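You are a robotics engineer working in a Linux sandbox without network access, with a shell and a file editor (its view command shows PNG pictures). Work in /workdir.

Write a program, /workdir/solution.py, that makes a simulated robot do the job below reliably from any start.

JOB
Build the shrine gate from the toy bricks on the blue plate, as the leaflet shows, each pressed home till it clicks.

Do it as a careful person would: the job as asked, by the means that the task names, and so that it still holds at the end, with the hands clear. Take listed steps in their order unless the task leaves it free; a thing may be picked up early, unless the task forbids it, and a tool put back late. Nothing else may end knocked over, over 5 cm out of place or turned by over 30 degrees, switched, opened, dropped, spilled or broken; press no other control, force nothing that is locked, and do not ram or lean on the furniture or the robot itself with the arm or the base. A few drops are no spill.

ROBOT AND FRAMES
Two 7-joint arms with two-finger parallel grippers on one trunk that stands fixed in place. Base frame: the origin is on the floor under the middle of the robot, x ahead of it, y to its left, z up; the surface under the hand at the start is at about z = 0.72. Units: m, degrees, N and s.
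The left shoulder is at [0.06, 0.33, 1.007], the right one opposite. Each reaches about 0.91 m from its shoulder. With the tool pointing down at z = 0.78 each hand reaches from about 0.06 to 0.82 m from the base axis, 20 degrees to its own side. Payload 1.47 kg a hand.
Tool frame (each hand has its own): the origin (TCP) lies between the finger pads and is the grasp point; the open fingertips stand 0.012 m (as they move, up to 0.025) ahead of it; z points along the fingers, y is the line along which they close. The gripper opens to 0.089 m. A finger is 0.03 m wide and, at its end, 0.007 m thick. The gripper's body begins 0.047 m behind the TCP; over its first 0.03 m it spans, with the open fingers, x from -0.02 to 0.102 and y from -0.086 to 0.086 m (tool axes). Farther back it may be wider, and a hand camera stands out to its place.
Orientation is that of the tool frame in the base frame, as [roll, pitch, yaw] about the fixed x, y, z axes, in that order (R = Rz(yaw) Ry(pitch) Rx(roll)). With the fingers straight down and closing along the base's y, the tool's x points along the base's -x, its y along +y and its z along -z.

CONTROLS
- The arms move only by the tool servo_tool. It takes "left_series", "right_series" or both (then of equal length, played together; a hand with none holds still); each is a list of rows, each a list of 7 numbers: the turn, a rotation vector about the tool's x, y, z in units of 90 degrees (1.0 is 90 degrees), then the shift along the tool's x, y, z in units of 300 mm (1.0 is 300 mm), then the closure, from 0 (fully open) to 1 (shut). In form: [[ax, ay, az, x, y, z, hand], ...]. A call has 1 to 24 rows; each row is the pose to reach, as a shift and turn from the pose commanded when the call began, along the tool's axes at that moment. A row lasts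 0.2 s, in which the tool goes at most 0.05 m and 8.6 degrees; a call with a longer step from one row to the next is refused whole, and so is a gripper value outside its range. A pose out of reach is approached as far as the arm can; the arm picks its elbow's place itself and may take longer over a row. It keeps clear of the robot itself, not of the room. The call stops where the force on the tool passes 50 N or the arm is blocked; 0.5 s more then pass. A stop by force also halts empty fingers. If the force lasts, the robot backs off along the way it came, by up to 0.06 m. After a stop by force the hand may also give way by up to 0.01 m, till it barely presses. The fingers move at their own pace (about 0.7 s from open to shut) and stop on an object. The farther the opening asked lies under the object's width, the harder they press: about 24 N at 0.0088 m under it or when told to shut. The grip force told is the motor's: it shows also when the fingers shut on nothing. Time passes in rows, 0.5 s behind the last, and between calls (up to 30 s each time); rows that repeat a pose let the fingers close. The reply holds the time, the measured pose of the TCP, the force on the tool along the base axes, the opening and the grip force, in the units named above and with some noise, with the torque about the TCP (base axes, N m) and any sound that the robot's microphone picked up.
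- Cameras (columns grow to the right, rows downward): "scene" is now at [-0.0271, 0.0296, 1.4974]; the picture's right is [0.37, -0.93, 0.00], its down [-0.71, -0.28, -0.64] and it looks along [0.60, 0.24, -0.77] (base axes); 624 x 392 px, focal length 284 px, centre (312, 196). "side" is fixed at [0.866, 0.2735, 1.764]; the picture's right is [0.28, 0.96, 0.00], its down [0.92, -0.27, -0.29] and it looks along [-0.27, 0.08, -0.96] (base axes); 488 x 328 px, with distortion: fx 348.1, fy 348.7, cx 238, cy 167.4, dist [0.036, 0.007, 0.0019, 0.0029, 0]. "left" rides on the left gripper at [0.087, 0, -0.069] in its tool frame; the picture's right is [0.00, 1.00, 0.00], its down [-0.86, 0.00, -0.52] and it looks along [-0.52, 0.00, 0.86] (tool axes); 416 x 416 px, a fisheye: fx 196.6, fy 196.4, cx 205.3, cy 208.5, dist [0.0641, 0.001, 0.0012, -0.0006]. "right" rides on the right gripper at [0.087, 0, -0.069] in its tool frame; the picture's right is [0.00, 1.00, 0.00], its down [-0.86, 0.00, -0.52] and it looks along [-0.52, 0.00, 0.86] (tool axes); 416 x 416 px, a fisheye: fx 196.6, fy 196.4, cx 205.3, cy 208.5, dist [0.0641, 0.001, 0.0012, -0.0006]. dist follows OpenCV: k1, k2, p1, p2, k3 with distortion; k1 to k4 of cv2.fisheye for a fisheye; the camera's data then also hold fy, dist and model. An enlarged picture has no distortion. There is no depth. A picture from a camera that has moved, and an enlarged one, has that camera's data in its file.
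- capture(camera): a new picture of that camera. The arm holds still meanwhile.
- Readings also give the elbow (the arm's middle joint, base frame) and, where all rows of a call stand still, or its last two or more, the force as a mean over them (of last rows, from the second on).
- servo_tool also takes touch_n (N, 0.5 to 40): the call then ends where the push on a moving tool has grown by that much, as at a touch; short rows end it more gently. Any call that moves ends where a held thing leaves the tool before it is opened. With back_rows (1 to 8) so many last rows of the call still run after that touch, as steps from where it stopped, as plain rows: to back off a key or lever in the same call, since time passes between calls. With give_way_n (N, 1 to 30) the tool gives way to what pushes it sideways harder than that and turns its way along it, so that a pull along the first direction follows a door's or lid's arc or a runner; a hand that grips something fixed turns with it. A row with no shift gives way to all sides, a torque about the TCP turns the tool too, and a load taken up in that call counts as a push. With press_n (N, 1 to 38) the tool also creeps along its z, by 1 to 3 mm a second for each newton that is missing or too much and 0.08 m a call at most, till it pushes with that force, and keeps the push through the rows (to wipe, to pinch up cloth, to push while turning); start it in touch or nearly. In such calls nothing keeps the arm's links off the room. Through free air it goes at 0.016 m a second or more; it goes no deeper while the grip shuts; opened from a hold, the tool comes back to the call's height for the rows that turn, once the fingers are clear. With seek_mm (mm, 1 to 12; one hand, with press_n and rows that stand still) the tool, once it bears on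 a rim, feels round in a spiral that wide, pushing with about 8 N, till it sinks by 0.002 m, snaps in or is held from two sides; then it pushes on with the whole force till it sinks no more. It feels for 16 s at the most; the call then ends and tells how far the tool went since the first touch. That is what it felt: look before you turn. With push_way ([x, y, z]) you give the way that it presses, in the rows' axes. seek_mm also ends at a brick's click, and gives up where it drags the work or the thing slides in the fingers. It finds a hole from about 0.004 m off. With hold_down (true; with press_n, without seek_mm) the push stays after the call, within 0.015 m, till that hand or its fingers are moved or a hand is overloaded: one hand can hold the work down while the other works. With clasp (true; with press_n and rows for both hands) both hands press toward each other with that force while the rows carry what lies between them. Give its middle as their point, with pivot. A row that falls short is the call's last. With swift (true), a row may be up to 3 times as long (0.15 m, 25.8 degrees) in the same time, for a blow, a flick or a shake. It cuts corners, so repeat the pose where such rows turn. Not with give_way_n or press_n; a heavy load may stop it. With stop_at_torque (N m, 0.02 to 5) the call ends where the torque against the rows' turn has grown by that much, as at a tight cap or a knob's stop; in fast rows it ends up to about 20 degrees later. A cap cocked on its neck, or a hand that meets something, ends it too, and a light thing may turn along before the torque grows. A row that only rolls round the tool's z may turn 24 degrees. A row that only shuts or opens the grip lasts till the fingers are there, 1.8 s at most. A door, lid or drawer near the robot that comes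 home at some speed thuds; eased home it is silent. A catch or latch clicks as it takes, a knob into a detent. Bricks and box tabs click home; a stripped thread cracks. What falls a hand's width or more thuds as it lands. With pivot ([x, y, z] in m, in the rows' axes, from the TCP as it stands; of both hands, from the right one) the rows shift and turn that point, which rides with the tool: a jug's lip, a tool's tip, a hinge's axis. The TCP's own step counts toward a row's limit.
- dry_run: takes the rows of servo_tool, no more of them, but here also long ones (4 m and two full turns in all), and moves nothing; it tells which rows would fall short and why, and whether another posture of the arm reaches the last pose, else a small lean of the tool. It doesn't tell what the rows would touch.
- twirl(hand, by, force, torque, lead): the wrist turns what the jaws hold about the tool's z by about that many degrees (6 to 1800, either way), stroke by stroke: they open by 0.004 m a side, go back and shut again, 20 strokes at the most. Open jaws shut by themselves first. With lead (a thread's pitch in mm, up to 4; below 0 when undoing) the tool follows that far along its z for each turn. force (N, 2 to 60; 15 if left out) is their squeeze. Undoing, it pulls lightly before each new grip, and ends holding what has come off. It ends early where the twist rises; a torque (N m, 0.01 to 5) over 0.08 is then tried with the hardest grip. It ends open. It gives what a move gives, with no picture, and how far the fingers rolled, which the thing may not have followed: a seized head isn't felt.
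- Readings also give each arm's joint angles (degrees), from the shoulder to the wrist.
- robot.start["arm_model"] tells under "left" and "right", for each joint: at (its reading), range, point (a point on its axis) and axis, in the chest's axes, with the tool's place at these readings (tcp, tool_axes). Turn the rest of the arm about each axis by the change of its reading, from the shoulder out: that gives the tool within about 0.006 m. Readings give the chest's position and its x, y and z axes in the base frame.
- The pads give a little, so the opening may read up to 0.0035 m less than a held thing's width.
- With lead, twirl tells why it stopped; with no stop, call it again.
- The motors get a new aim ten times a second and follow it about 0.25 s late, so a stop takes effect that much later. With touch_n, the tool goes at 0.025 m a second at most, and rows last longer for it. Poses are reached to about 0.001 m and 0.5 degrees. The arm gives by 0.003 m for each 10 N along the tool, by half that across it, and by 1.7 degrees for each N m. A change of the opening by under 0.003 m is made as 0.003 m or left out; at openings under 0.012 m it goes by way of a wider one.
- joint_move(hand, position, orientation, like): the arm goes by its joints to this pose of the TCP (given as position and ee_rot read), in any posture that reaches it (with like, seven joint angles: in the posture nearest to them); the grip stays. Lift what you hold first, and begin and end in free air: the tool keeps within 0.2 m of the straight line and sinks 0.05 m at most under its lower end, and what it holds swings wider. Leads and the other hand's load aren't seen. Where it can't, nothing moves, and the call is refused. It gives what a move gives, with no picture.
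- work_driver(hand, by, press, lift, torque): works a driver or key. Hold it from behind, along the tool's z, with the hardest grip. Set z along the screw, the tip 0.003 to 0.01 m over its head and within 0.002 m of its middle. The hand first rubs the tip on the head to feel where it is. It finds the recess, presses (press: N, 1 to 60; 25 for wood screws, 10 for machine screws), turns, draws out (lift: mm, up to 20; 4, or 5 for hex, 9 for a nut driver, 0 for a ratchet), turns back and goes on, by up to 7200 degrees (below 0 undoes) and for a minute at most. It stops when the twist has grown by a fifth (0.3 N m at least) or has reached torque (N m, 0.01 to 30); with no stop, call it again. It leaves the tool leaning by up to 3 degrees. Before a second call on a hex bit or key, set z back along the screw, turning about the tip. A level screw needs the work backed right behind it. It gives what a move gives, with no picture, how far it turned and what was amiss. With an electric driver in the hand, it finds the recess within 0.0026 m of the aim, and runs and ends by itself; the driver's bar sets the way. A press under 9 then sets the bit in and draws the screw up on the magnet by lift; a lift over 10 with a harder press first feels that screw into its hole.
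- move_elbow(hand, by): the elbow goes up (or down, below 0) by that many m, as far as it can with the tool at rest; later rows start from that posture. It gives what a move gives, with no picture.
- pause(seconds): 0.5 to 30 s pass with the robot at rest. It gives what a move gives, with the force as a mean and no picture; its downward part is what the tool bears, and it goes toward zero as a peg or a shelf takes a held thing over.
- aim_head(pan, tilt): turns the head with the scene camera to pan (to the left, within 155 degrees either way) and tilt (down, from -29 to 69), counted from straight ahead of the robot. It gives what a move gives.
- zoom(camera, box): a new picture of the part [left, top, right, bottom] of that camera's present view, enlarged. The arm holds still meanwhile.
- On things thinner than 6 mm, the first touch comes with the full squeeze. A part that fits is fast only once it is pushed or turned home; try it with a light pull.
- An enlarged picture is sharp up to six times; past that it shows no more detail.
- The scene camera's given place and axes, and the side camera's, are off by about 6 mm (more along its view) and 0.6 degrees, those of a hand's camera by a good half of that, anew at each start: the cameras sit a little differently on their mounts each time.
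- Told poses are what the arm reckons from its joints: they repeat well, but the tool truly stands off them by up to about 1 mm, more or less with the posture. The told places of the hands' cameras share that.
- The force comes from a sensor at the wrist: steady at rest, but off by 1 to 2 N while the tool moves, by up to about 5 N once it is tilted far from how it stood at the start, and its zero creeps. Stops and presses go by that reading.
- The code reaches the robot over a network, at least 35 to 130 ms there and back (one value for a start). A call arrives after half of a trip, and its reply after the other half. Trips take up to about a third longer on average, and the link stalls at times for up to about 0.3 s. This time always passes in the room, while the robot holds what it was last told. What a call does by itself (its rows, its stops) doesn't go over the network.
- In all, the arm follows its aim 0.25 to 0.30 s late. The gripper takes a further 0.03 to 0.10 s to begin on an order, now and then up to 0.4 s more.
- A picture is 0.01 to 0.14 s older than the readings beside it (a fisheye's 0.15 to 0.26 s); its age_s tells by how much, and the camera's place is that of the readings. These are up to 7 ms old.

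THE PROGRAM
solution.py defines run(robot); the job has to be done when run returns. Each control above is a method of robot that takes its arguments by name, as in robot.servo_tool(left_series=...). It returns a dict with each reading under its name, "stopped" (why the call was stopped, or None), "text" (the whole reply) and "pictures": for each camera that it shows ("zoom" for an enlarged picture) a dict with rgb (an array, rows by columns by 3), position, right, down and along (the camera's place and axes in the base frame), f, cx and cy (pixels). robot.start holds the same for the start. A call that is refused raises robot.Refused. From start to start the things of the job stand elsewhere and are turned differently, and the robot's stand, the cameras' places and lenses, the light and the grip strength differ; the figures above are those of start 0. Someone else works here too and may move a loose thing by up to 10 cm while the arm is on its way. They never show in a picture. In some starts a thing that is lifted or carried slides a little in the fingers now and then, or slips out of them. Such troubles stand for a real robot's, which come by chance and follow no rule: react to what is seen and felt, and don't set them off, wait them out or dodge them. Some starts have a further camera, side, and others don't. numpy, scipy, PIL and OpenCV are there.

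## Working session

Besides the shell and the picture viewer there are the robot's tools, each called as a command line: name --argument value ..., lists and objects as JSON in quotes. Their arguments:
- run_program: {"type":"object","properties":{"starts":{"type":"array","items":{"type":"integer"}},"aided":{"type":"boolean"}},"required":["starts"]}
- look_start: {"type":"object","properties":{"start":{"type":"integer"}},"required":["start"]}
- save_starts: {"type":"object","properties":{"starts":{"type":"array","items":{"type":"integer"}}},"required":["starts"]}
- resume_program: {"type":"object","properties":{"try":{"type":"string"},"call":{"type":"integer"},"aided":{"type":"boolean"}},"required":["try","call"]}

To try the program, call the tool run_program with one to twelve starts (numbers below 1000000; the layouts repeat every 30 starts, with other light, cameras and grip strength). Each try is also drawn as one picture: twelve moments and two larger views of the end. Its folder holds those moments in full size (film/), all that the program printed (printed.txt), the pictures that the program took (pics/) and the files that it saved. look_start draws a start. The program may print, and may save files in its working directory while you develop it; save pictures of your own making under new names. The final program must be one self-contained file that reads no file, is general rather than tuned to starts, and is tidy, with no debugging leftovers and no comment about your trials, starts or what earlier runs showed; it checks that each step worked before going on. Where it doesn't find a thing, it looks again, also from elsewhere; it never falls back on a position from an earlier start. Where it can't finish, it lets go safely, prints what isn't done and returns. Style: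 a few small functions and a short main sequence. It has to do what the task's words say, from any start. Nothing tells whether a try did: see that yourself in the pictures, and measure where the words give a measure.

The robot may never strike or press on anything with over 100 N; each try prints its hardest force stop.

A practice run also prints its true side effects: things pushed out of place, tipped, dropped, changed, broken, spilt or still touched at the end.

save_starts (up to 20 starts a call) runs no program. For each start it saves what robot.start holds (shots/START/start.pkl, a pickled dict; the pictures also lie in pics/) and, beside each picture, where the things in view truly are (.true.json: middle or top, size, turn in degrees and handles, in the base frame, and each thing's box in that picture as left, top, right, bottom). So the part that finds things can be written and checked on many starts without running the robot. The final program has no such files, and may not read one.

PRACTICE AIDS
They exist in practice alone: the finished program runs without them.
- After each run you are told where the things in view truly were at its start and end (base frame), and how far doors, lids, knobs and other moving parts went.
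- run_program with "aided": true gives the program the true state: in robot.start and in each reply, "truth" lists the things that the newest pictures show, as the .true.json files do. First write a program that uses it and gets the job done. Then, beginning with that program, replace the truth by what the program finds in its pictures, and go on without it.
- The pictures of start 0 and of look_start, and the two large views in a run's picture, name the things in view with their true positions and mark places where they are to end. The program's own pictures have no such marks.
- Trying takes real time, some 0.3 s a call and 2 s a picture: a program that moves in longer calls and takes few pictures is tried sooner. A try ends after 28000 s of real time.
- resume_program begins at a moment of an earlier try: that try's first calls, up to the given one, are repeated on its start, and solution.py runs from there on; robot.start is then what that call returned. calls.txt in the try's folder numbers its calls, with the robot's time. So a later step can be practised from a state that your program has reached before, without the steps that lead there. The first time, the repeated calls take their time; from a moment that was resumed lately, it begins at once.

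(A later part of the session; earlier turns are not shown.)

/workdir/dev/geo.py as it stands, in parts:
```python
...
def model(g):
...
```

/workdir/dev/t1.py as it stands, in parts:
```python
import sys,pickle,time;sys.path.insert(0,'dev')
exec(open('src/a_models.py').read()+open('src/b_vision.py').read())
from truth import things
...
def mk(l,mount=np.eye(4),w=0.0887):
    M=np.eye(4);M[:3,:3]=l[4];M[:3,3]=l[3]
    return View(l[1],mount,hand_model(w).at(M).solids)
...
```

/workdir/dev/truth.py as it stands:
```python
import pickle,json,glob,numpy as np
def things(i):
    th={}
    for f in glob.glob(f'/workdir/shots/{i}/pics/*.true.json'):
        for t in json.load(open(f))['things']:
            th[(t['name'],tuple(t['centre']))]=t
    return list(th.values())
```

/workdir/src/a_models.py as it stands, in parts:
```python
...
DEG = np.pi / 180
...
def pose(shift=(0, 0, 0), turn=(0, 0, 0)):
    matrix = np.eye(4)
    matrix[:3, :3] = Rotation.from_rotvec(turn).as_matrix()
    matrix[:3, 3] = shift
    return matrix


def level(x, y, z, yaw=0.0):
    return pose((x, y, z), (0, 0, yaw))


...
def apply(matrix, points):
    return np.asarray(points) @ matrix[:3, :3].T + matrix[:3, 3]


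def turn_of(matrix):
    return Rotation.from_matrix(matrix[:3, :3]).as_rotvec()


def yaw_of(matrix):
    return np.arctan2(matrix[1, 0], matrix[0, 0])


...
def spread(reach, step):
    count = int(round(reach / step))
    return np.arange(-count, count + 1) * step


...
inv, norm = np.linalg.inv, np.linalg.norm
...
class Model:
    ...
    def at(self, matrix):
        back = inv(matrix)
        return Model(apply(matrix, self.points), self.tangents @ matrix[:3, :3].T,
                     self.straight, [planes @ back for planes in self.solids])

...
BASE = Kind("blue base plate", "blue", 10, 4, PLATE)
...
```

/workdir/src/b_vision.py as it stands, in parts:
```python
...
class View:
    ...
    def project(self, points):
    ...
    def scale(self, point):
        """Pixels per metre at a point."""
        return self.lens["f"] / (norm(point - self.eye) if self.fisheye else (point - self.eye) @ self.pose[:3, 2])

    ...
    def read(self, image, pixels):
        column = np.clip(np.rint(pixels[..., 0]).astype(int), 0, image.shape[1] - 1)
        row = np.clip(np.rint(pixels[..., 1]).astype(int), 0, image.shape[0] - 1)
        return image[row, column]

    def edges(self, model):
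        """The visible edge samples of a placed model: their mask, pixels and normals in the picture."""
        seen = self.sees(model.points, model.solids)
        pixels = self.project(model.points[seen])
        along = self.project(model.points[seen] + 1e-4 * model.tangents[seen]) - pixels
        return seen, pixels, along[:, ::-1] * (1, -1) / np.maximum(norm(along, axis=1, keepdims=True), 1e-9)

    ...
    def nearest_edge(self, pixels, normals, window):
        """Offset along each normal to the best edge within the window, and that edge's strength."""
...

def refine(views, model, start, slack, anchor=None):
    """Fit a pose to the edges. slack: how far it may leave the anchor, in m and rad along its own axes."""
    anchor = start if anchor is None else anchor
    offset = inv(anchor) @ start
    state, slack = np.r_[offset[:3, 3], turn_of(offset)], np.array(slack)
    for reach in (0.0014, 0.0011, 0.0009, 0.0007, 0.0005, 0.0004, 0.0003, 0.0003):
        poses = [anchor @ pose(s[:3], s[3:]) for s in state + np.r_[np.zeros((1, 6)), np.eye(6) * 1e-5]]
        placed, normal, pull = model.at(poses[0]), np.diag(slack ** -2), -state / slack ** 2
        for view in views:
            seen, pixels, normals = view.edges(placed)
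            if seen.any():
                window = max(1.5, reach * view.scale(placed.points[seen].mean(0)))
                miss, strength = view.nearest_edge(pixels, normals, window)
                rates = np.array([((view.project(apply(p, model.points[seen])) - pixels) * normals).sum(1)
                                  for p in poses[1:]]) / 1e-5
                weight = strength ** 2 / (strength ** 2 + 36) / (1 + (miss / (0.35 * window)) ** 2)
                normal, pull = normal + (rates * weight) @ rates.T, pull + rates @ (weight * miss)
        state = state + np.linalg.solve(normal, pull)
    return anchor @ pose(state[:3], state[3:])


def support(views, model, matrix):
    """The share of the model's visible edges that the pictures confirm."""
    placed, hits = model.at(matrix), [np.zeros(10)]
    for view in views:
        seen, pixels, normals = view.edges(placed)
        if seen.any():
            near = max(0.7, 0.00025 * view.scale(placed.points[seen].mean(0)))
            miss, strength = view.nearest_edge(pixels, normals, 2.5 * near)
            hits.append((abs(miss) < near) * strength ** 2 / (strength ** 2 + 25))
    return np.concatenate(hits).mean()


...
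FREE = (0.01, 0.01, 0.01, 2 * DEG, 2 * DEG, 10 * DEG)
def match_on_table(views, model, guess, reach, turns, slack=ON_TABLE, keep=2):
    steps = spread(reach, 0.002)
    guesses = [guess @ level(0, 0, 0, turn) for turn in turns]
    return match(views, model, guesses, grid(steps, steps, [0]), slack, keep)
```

View /workdir/start0/pics/000_scene.png

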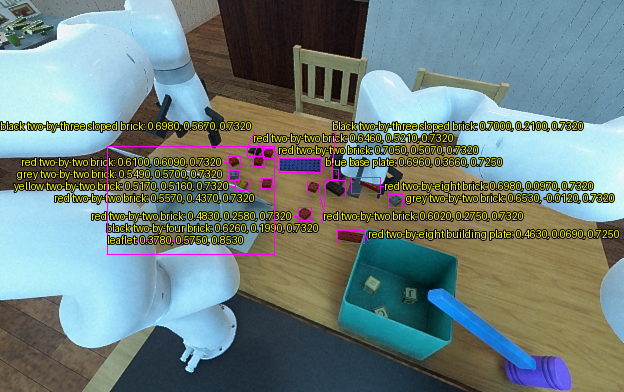

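View /workdir/dev/m1.png

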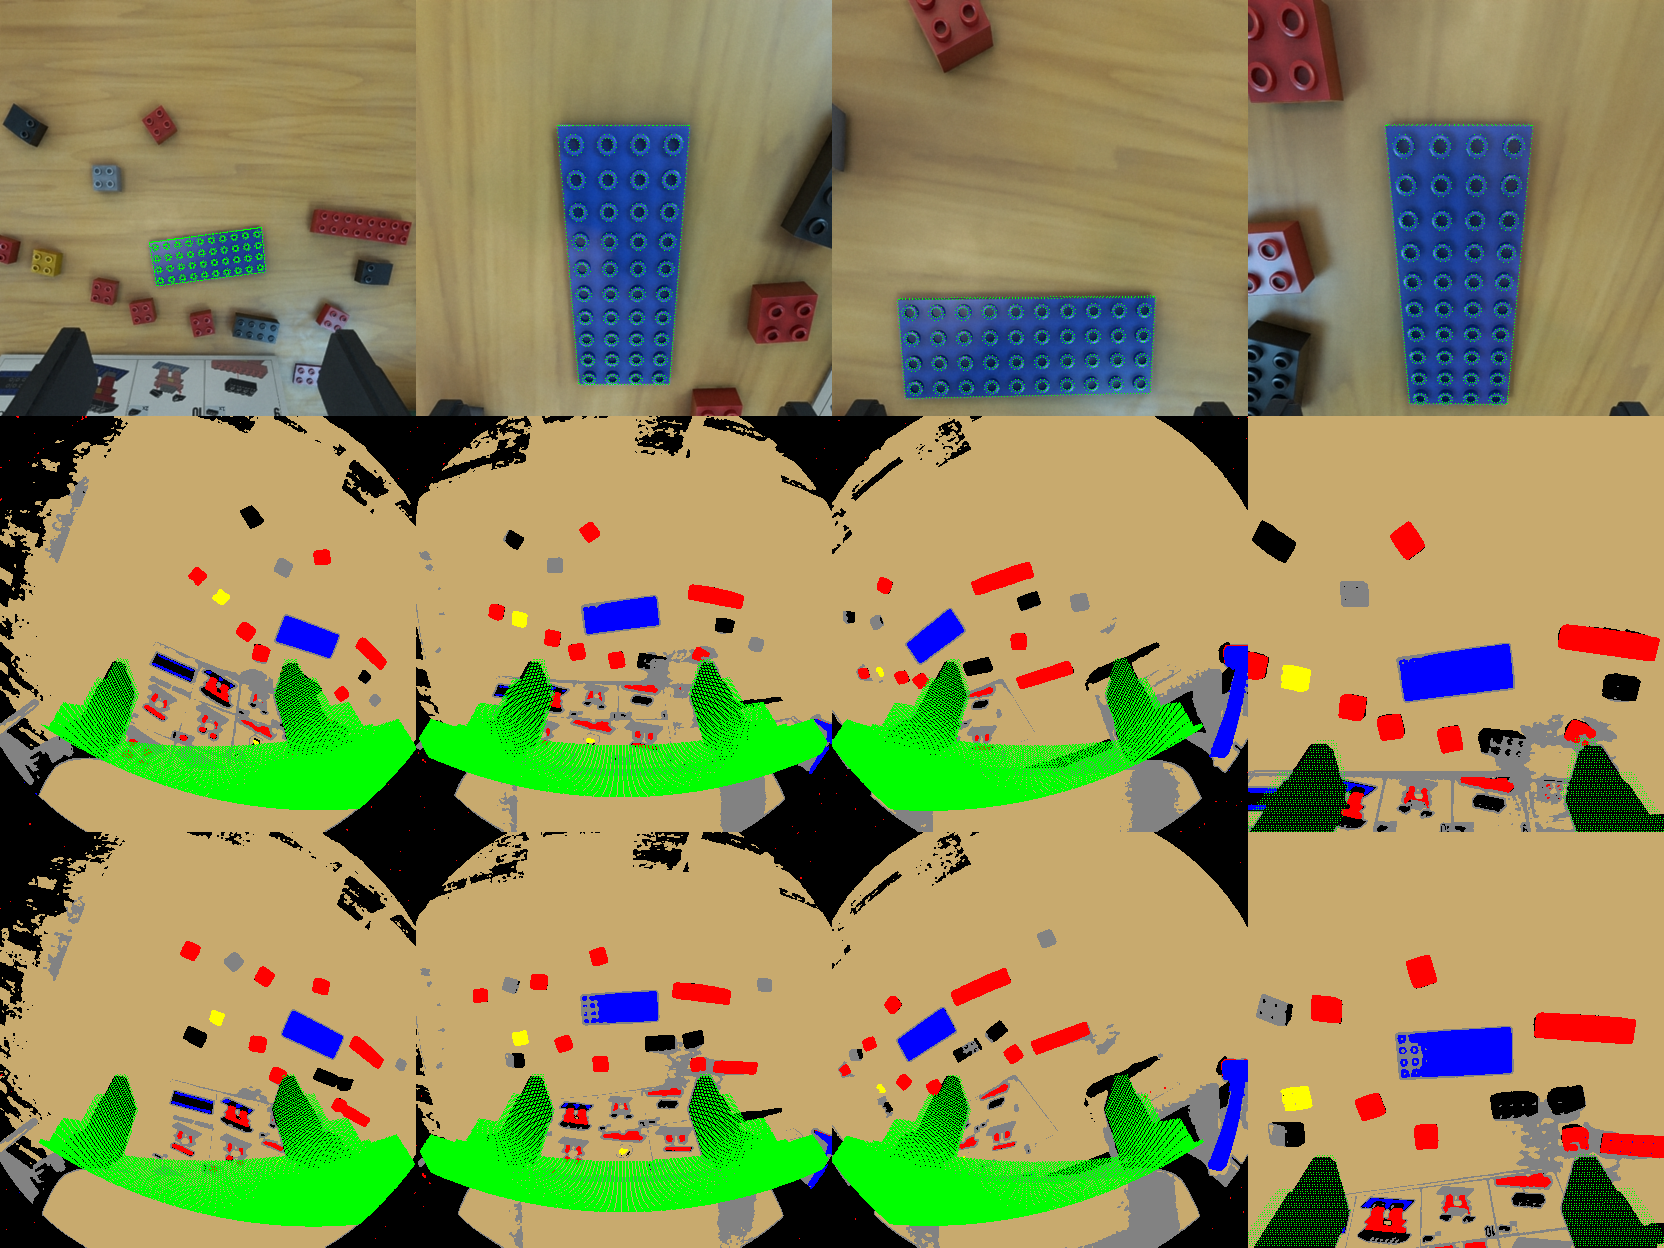

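```bash
cd /workdir; cat dev/leaf.py; ls runs/003_start4/pics pics; cat dev/mont.py
```

```text
import json,numpy as np,cv2
c=json.load(open('runs/003_start4/pics/002_zoom.json'))
print(c)
c=json.load(open('shots/4/pics/000_side.json'))
def ray(u,v):
    K=np.array([[c['f'],0,c['cx']],[0,c['fy'],c['cy']],[0,0,1]])
    p=cv2.undistortPoints(np.array([[[u,v]]],float),K,np.array(c['dist']))[0,0]
    return np.array(c['right'])*p[0]+np.array(c['down'])*p[1]+np.array(c['along'])
o=np.array(c['position'])
for u,v,z in((223.5,51,.985),(383,64,.985),(222,141,.722),(363,152.5,.722)):
    d=ray(u,v);print(o+d*(z-o[2])/d[2])
pics:

runs/003_start4/pics:
000_left.json
000_left.png
000_right.json
000_right.png
000_scene.json
000_scene.png
000_side.json
000_side.png
002_zoom.json
002_zoom.png
003_zoom.json
003_zoom.png
004_zoom.json
004_zoom.png
005_zoom.json
005_zoom.png
006_zoom.json
006_zoom.png
007_left.json
007_left.png
008_zoom.json
008_zoom.png
import sys
from PIL import Image
def mont(files,cols,out,scale=1):
    ims=[Image.open(f).convert('RGB') for f in files]
    w=max(i.width for i in ims);h=max(i.height for i in ims)
    rows=(len(ims)+cols-1)//cols
    M=Image.new('RGB',(w*cols,h*rows))
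    for k,i in enumerate(ims): M.paste(i,((k%cols)*w,(k//cols)*h))
    if scale!=1: M=M.resize((int(M.width*scale),int(M.height*scale)),Image.LANCZOS)
    M.save(out)
if __name__=='__main__':
    mont(sys.argv[4:],int(sys.argv[2]),sys.argv[1],float(sys.argv[3]))
```

```bash
cd /workdir; python3 dev/mont.py dev/m1.png 2 1.5 runs/003_start4/pics/00{2,3,4,5}_zoom.png
```

```text
(no output)
```

View /workdir/dev/m1.png

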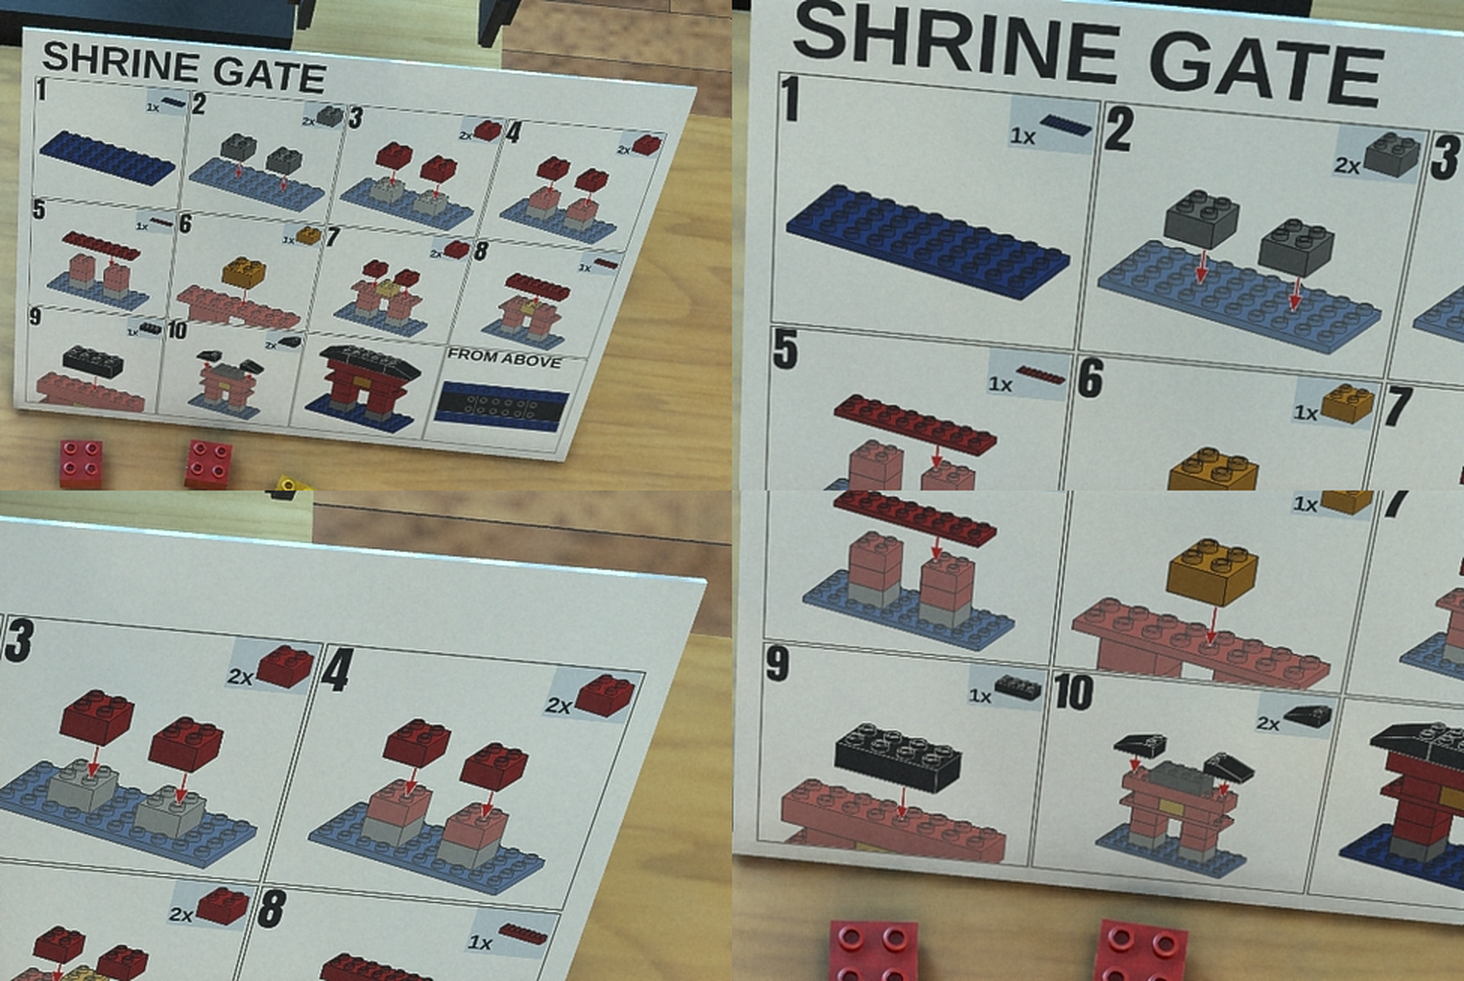

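```bash
cd /workdir; python3 - <<'E'
s=open('src/b_vision.py').read()
a=s.index('def refine(');b=s.index('def support(')
s=s[:a]+'''def fit(views, model, place, slack, state):
    """Gauss-Newton on the edges. place(view, state) is the model's pose; slack: how far the state may leave 0."""
    slack, nudges = np.array(slack), np.eye(len(slack)) * 1e-5
    for reach in (0.0014, 0.0011, 0.0009, 0.0007, 0.0005, 0.0004, 0.0003):
        for _ in range(4):
            normal, pull = np.diag(slack ** -2), -state / slack ** 2
            for view in views:
                placed = model.at(place(view, state))
                seen, pixels, normals = view.edges(placed)
                if not seen.any():
                    continue
                window = max(1.5, reach * view.scale(placed.points[seen].mean(0)))
                miss, strength = view.nearest_edge(pixels, normals, window)
                nudged = np.array([apply(place(view, state + nudge), model.points[seen]) for nudge in nudges])
                rates = ((view.project(nudged) - pixels) * normals).sum(2) / 1e-5
                weight = strength ** 2 / (strength ** 2 + 36) / (1 + (miss / (0.35 * window)) ** 2)
                normal, pull = normal + (rates * weight) @ rates.T, pull + rates @ (weight * miss)
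            change = np.linalg.solve(normal, pull)
            state = state + change
            if change @ pull < 0.02 * len(model.points) * reach / 0.001 * 0.25:
                break
    return state


def refine(views, model, start, slack, anchor=None):
    """Fit a pose to the edges. slack: how far it may leave the anchor, in m and rad along its own axes."""
    anchor = start if anchor is None else anchor
    state = fit(views, model, lambda _, s: anchor @ pose(s[:3], s[3:]), slack, vector_of(inv(anchor) @ start))
    return anchor @ pose(state[:3], state[3:])


'''+s[b:]
open('src/b_vision.py','w').write(s)
s=open('src/a_models.py').read()
s=s.replace('''def yaw_of(matrix):''','''def vector_of(matrix):
    return np.r_[matrix[:3, 3], turn_of(matrix)]


def yaw_of(matrix):''')
open('src/a_models.py','w').write(s)
E
cat > dev/t2.py <<'E'
import sys;sys.path.insert(0,'dev')
from t1 import *
import t1
for dc in (0,-0.5,0.5):
  print('dc',dc)
  for s in (0,31,37,42,53,54):
    log=pickle.load(open(f'runs/008_start{s}/log.pkl','rb'))
    for l in log: l[1]['cx']+=dc;l[1]['cy']+=dc
    b=[t for t in things(s%30) if 'base' in t['name']][0];G=level(*b['centre'][:2],.72,b['yaw']*DEG)
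    vs=[mk(l) for l in log[6:]];obs=[];t0=time.time()
    for v in vs:
        sc,M=match_on_table([v],BASE.model,G,0.012,spread(3*DEG,1.5*DEG),FREE,keep=1)
        obs.append((v.told,inv(v.pose)@M));print(round(sc,2),end='; ')
    def res(x):
        r=[]
        for told,rel in obs:
            E=inv(G@pose(x[6:9],x[9:]))@told@pose(x[:3],x[3:6])@rel
            r+=[*(E[:3,3]/0.0003),*(turn_of(E)/(0.15*DEG))]
        return np.r_[r,x/slack]
    slack=np.r_[[.004]*3,[.5*DEG]*3,.02,.02,.0003,.05*DEG,.05*DEG,5*DEG]
    x=least_squares(res,np.zeros(12),x_scale=1e-3).x
    U=np.tile([1e3]*3+[1/DEG]*3,2)
    print(round(time.time()-t0,1),'\n',s,x*U, np.abs(res(x)[:18]).max())
    pl=lambda v,x: v.pose@inv(v.told@pose(x[:3],x[3:6]))@G@pose(x[6:9],x[9:])
    x=fit(vs,BASE.model,pl,slack*np.r_[[1]*8,.03,.1,.1,1],x)
    print(' ',x*U,[round(support([v],BASE.model,pl(v,x)),2) for v in vs])
    if dc==0: pickle.dump(pose(x[:3],x[3:6]),open(f'dev/mount{s}.pkl','wb'))
E
python3 dev/t2.py; python3 -c "
import pickle
log=pickle.load(open('/workdir/runs/008_start0/log.pkl','rb'))
for l in log: print(l[0],{k:v for k,v in l[1].items() if k!='rgb'},l[3])"
```

```text
dc 0
0.97; 0.89; 0.94; 0.7 
 0 [-1.29  0.1   1.07 -0.11  0.26 -0.3   1.32  0.1  -0.11 -0.02  0.02  0.39] 2.1043896553844985
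  [-4.4   0.87  1.32  0.07  1.17 -1.47  0.89  0.2  -0.   -0.    0.    1.79] [np.float64(0.96), np.float64(0.74), np.float64(0.94)]
0.96; 0.87; 0.93; 0.5 
 31 [ 0.58  1.77 -3.11 -0.04 -0.48 -0.25  0.13 -0.6  -0.   -0.06 -0.03  0.19] 2.748181257773631
  [-0.12  2.3  -3.04  0.1  -0.27 -0.38 -0.1  -0.59 -0.   -0.    0.    0.38] [np.float64(0.9), np.float64(0.87), np.float64(0.89)]
0.96; 0.88; 0.94; 0.6 
 37 [-0.24 -0.16  2.51  0.29  0.3  -0.95  0.11 -0.79 -0.   -0.07  0.02  0.88] 3.1374237380429957
  [-1.72  0.33  2.6   0.42  0.77 -2.3  -0.14 -0.71 -0.    0.    0.    2.31] [np.float64(0.77), np.float64(0.88), np.float64(0.83)]
0.97; 0.89; 0.92; 0.6 
 42 [ 1.3  -3.91 -6.99 -0.03 -0.16  0.36 -1.79 -0.52 -0.18 -0.07 -0.   -0.87] 2.614540583383582
  [ 0.75 -1.88 -6.85  0.45 -0.03  0.58 -1.71 -0.57 -0.   -0.   -0.   -1.03] [np.float64(0.94), np.float64(0.73), np.float64(0.83)]
0.97; 0.88; 0.94; 0.5 
 53 [ 2.3  -2.13  0.25 -0.05 -0.28  0.33 -0.42  0.24 -0.01 -0.04 -0.04 -0.21] 2.9141704463194236
  [ 2.46 -1.24  0.32  0.18 -0.34  0.8  -0.41  0.29 -0.   -0.   -0.   -0.66] [np.float64(0.96), np.float64(0.87), np.float64(0.94)]
0.96; 0.87; 0.93; 0.8 
 54 [ 1.46  0.66 -1.21  0.01  0.03  0.5  -0.34  0.06 -0.08 -0.03 -0.   -0.3 ] 1.6676954155471162
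  [ 1.6   1.52 -1.11  0.21 -0.05  1.08 -0.19  0.07 -0.   -0.   -0.   -0.87] [np.float64(0.94), np.float64(0.85), np.float64(0.9)]
dc -0.5
0.97; 0.89; 0.94; 0.6 
 0 [-1.43 -0.03  1.14 -0.07  0.23 -0.34  1.31  0.11 -0.11 -0.02  0.02  0.43] 2.0328678097075437
  [-4.46  0.77  1.4   0.12  1.11 -1.46  0.89  0.2  -0.   -0.    0.    1.78] [np.float64(0.96), np.float64(0.73), np.float64(0.94)]
0.95; 0.87; 0.93; 0.5 
 31 [ 0.39  1.64 -3.05  0.   -0.51 -0.31  0.12 -0.59 -0.01 -0.05 -0.03  0.26] 2.714544674398871
  [-0.23  2.2  -2.98  0.15 -0.32 -0.38 -0.09 -0.59 -0.   -0.    0.    0.39] [np.float64(0.91), np.float64(0.87), np.float64(0.89)]
0.94; 0.88; 0.94; 0.6 
 37 [-0.48 -0.73  2.55  0.21  0.28 -0.98  0.08 -0.75 -0.02 -0.06  0.05  0.93] 2.794981317624816
  [-1.82  0.22  2.68  0.46  0.72 -2.28 -0.13 -0.71 -0.    0.    0.    2.29] [np.float64(0.77), np.float64(0.88), np.float64(0.82)]
0.97; 0.89; 0.92; 0.6 
 42 [ 1.12 -4.05 -6.94  0.01 -0.19  0.31 -1.81 -0.51 -0.18 -0.07 -0.01 -0.8 ] 2.6417661653748215
  [ 0.62 -2.   -6.78  0.5  -0.08  0.6  -1.7  -0.56 -0.   -0.   -0.   -1.04] [np.float64(0.94), np.float64(0.72), np.float64(0.83)]
0.97; 0.88; 0.94; 0.5 
 53 [ 2.13 -2.29  0.31 -0.02 -0.3   0.27 -0.43  0.25 -0.01 -0.04 -0.05 -0.15] 2.8901255246540862
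  [ 2.38 -1.35  0.4   0.22 -0.4   0.81 -0.4   0.3  -0.   -0.   -0.   -0.67] [np.float64(0.96), np.float64(0.87), np.float64(0.93)]
0.96; 0.87; 0.93; 0.6 
 54 [ 1.29  0.49 -1.14  0.05  0.    0.45 -0.35  0.07 -0.09 -0.03 -0.01 -0.25] 1.7159625944141776
  [ 1.53  1.39 -1.02  0.26 -0.11  1.1  -0.19  0.08 -0.   -0.   -0.   -0.88] [np.float64(0.94), np.float64(0.84), np.float64(0.9)]
dc 0.5
0.97; 0.89; 0.94; 0.7 
 0 [-1.14  0.23  0.99 -0.16  0.3  -0.26  1.33  0.09 -0.11 -0.02  0.02  0.34] 2.1888344839923284
  [-4.33  0.98  1.23  0.02  1.23 -1.48  0.88  0.2  -0.   -0.    0.    1.79] [np.float64(0.96), np.float64(0.74), np.float64(0.94)]
0.96; 0.87; 0.92; 0.6 
 31 [ 0.75  1.91 -3.17 -0.09 -0.46 -0.19  0.14 -0.61  0.01 -0.06 -0.03  0.12] 2.813303048176159
  [-0.01  2.4  -3.1   0.05 -0.22 -0.39 -0.1  -0.6   0.   -0.    0.    0.37] [np.float64(0.9), np.float64(0.87), np.float64(0.89)]
0.96; 0.88; 0.94; 0.6 
 37 [-0.08 -0.03  2.45  0.25  0.33 -0.91  0.12 -0.8   0.   -0.07  0.02  0.82] 3.0933877445851365
  [-1.6   0.48  2.53  0.38  0.82 -2.33 -0.15 -0.72 -0.    0.    0.    2.33] [np.float64(0.76), np.float64(0.89), np.float64(0.84)]
0.97; 0.89; 0.92; 0.6 
 42 [ 1.48 -3.77 -7.05 -0.08 -0.13  0.41 -1.78 -0.52 -0.17 -0.07 -0.   -0.92] 2.629072957309476
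  [ 0.86 -1.75 -6.91  0.41  0.01  0.57 -1.72 -0.58 -0.   -0.   -0.   -1.03] [np.float64(0.94), np.float64(0.75), np.float64(0.83)]
0.97; 0.88; 0.94; 0.5 
 53 [ 2.46 -1.99  0.18 -0.1  -0.24  0.38 -0.41  0.23  0.   -0.04 -0.04 -0.27] 2.854446125544658
  [ 2.54 -1.13  0.24  0.13 -0.28  0.79 -0.41  0.29 -0.   -0.   -0.   -0.66] [np.float64(0.96), np.float64(0.87), np.float64(0.94)]
0.96; 0.87; 0.93; 0.5 
 54 [ 1.62  0.81 -1.28 -0.03  0.06  0.56 -0.33  0.05 -0.08 -0.03 -0.   -0.37] 1.6329965800318123
  [ 1.66  1.64 -1.19  0.17  0.01  1.07 -0.2   0.07 -0.   -0.   -0.   -0.86] [np.float64(0.95), np.float64(0.85), np.float64(0.9)]
survey {'position': array([0.6291, 0.5963, 1.1356]), 'right': array([ 0.4218, -0.9066,  0.0031]), 'down': array([-0.8904, -0.4137,  0.1897]), 'along': array([-0.1708, -0.0828, -0.9818]), 'f': 196.6, 'cx': 205.3, 'cy': 208.5, 'fy': 196.4, 'dist': array([ 0.0641,  0.001 ,  0.0012, -0.0006]), 'model': 'fisheye', 'age_s': 0.228} [0.5772 0.5711 1.0409]
surveyz {'position': array([0.629 , 0.5966, 1.1354]), 'right': array([ 0.4225, -0.9063,  0.0034]), 'down': array([-0.8901, -0.4143,  0.1901]), 'along': array([-0.171 , -0.0834, -0.9817]), 'f': 288.9, 'cx': 208.5, 'cy': 269.8, 'age_s': 0.209} [0.5772 0.5711 1.0409]
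survey {'position': array([0.6884, 0.3303, 1.1343]), 'right': array([ 6.1e-03, -1.0e+00,  8.0e-04]), 'down': array([-0.9798, -0.0059,  0.2   ]), 'along': array([-0.2   , -0.0021, -0.9798]), 'f': 196.6, 'cx': 205.3, 'cy': 208.5, 'fy': 196.4, 'dist': array([ 0.0641,  0.001 ,  0.0012, -0.0006]), 'model': 'fisheye', 'age_s': 0.222} [0.6297 0.3312 1.0397]
surveyz {'position': array([0.6885, 0.3305, 1.1341]), 'right': array([ 0.0066, -1.    ,  0.001 ]), 'down': array([-0.9797, -0.0063,  0.2001]), 'along': array([-0.2001, -0.0023, -0.9798]), 'f': 288.9, 'cx': 208.5, 'cy': 269.8, 'age_s': 0.202} [0.6297 0.3312 1.0397]
survey {'position': array([0.6279, 0.0636, 1.1359]), 'right': array([-4.232e-01, -9.060e-01,  8.000e-04]), 'down': array([-0.8891,  0.4155,  0.1918]), 'along': array([-0.1742,  0.0804, -0.9814]), 'f': 196.6, 'cx': 205.3, 'cy': 208.5, 'fy': 196.4, 'dist': array([ 0.0641,  0.001 ,  0.0012, -0.0006]), 'model': 'fisheye', 'age_s': 0.228} [0.5757 0.0883 1.0409]
surveyz {'position': array([0.6277, 0.0634, 1.1361]), 'right': array([-0.4238, -0.9057,  0.0012]), 'down': array([-0.8889,  0.4163,  0.1914]), 'along': array([-0.1739,  0.08  , -0.9815]), 'f': 288.9, 'cx': 208.5, 'cy': 269.8, 'age_s': 0.219} [0.5757 0.0883 1.0409]
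calib {'position': array([0.7277, 0.2826, 0.9286]), 'right': array([-9.423e-01, -3.348e-01, -3.000e-04]), 'down': array([-0.2874,  0.8086,  0.5135]), 'along': array([-0.1717,  0.4839, -0.8581]), 'f': 366.1, 'cx': 208.6, 'cy': 326.4, 'age_s': 0.217} [0.6986 0.3636 0.8591]
calib {'position': array([0.7485, 0.3974, 0.9535]), 'right': array([ 0.3263, -0.9377,  0.1197]), 'down': array([-0.9318, -0.2978,  0.2075]), 'along': array([-0.1589, -0.1792, -0.9709]), 'f': 366.1, 'cx': 208.6, 'cy': 326.4, 'age_s': 0.221} [0.696  0.3668 0.8605]
calib {'position': array([0.6669, 0.4469, 0.9099]), 'right': array([ 0.9413,  0.3375, -0.0019]), 'down': array([ 0.2902, -0.8065,  0.5152]), 'along': array([ 0.1723, -0.4855, -0.8571]), 'f': 366.1, 'cx': 208.6, 'cy': 326.4, 'age_s': 0.229} [0.6956 0.3651 0.8402]
```

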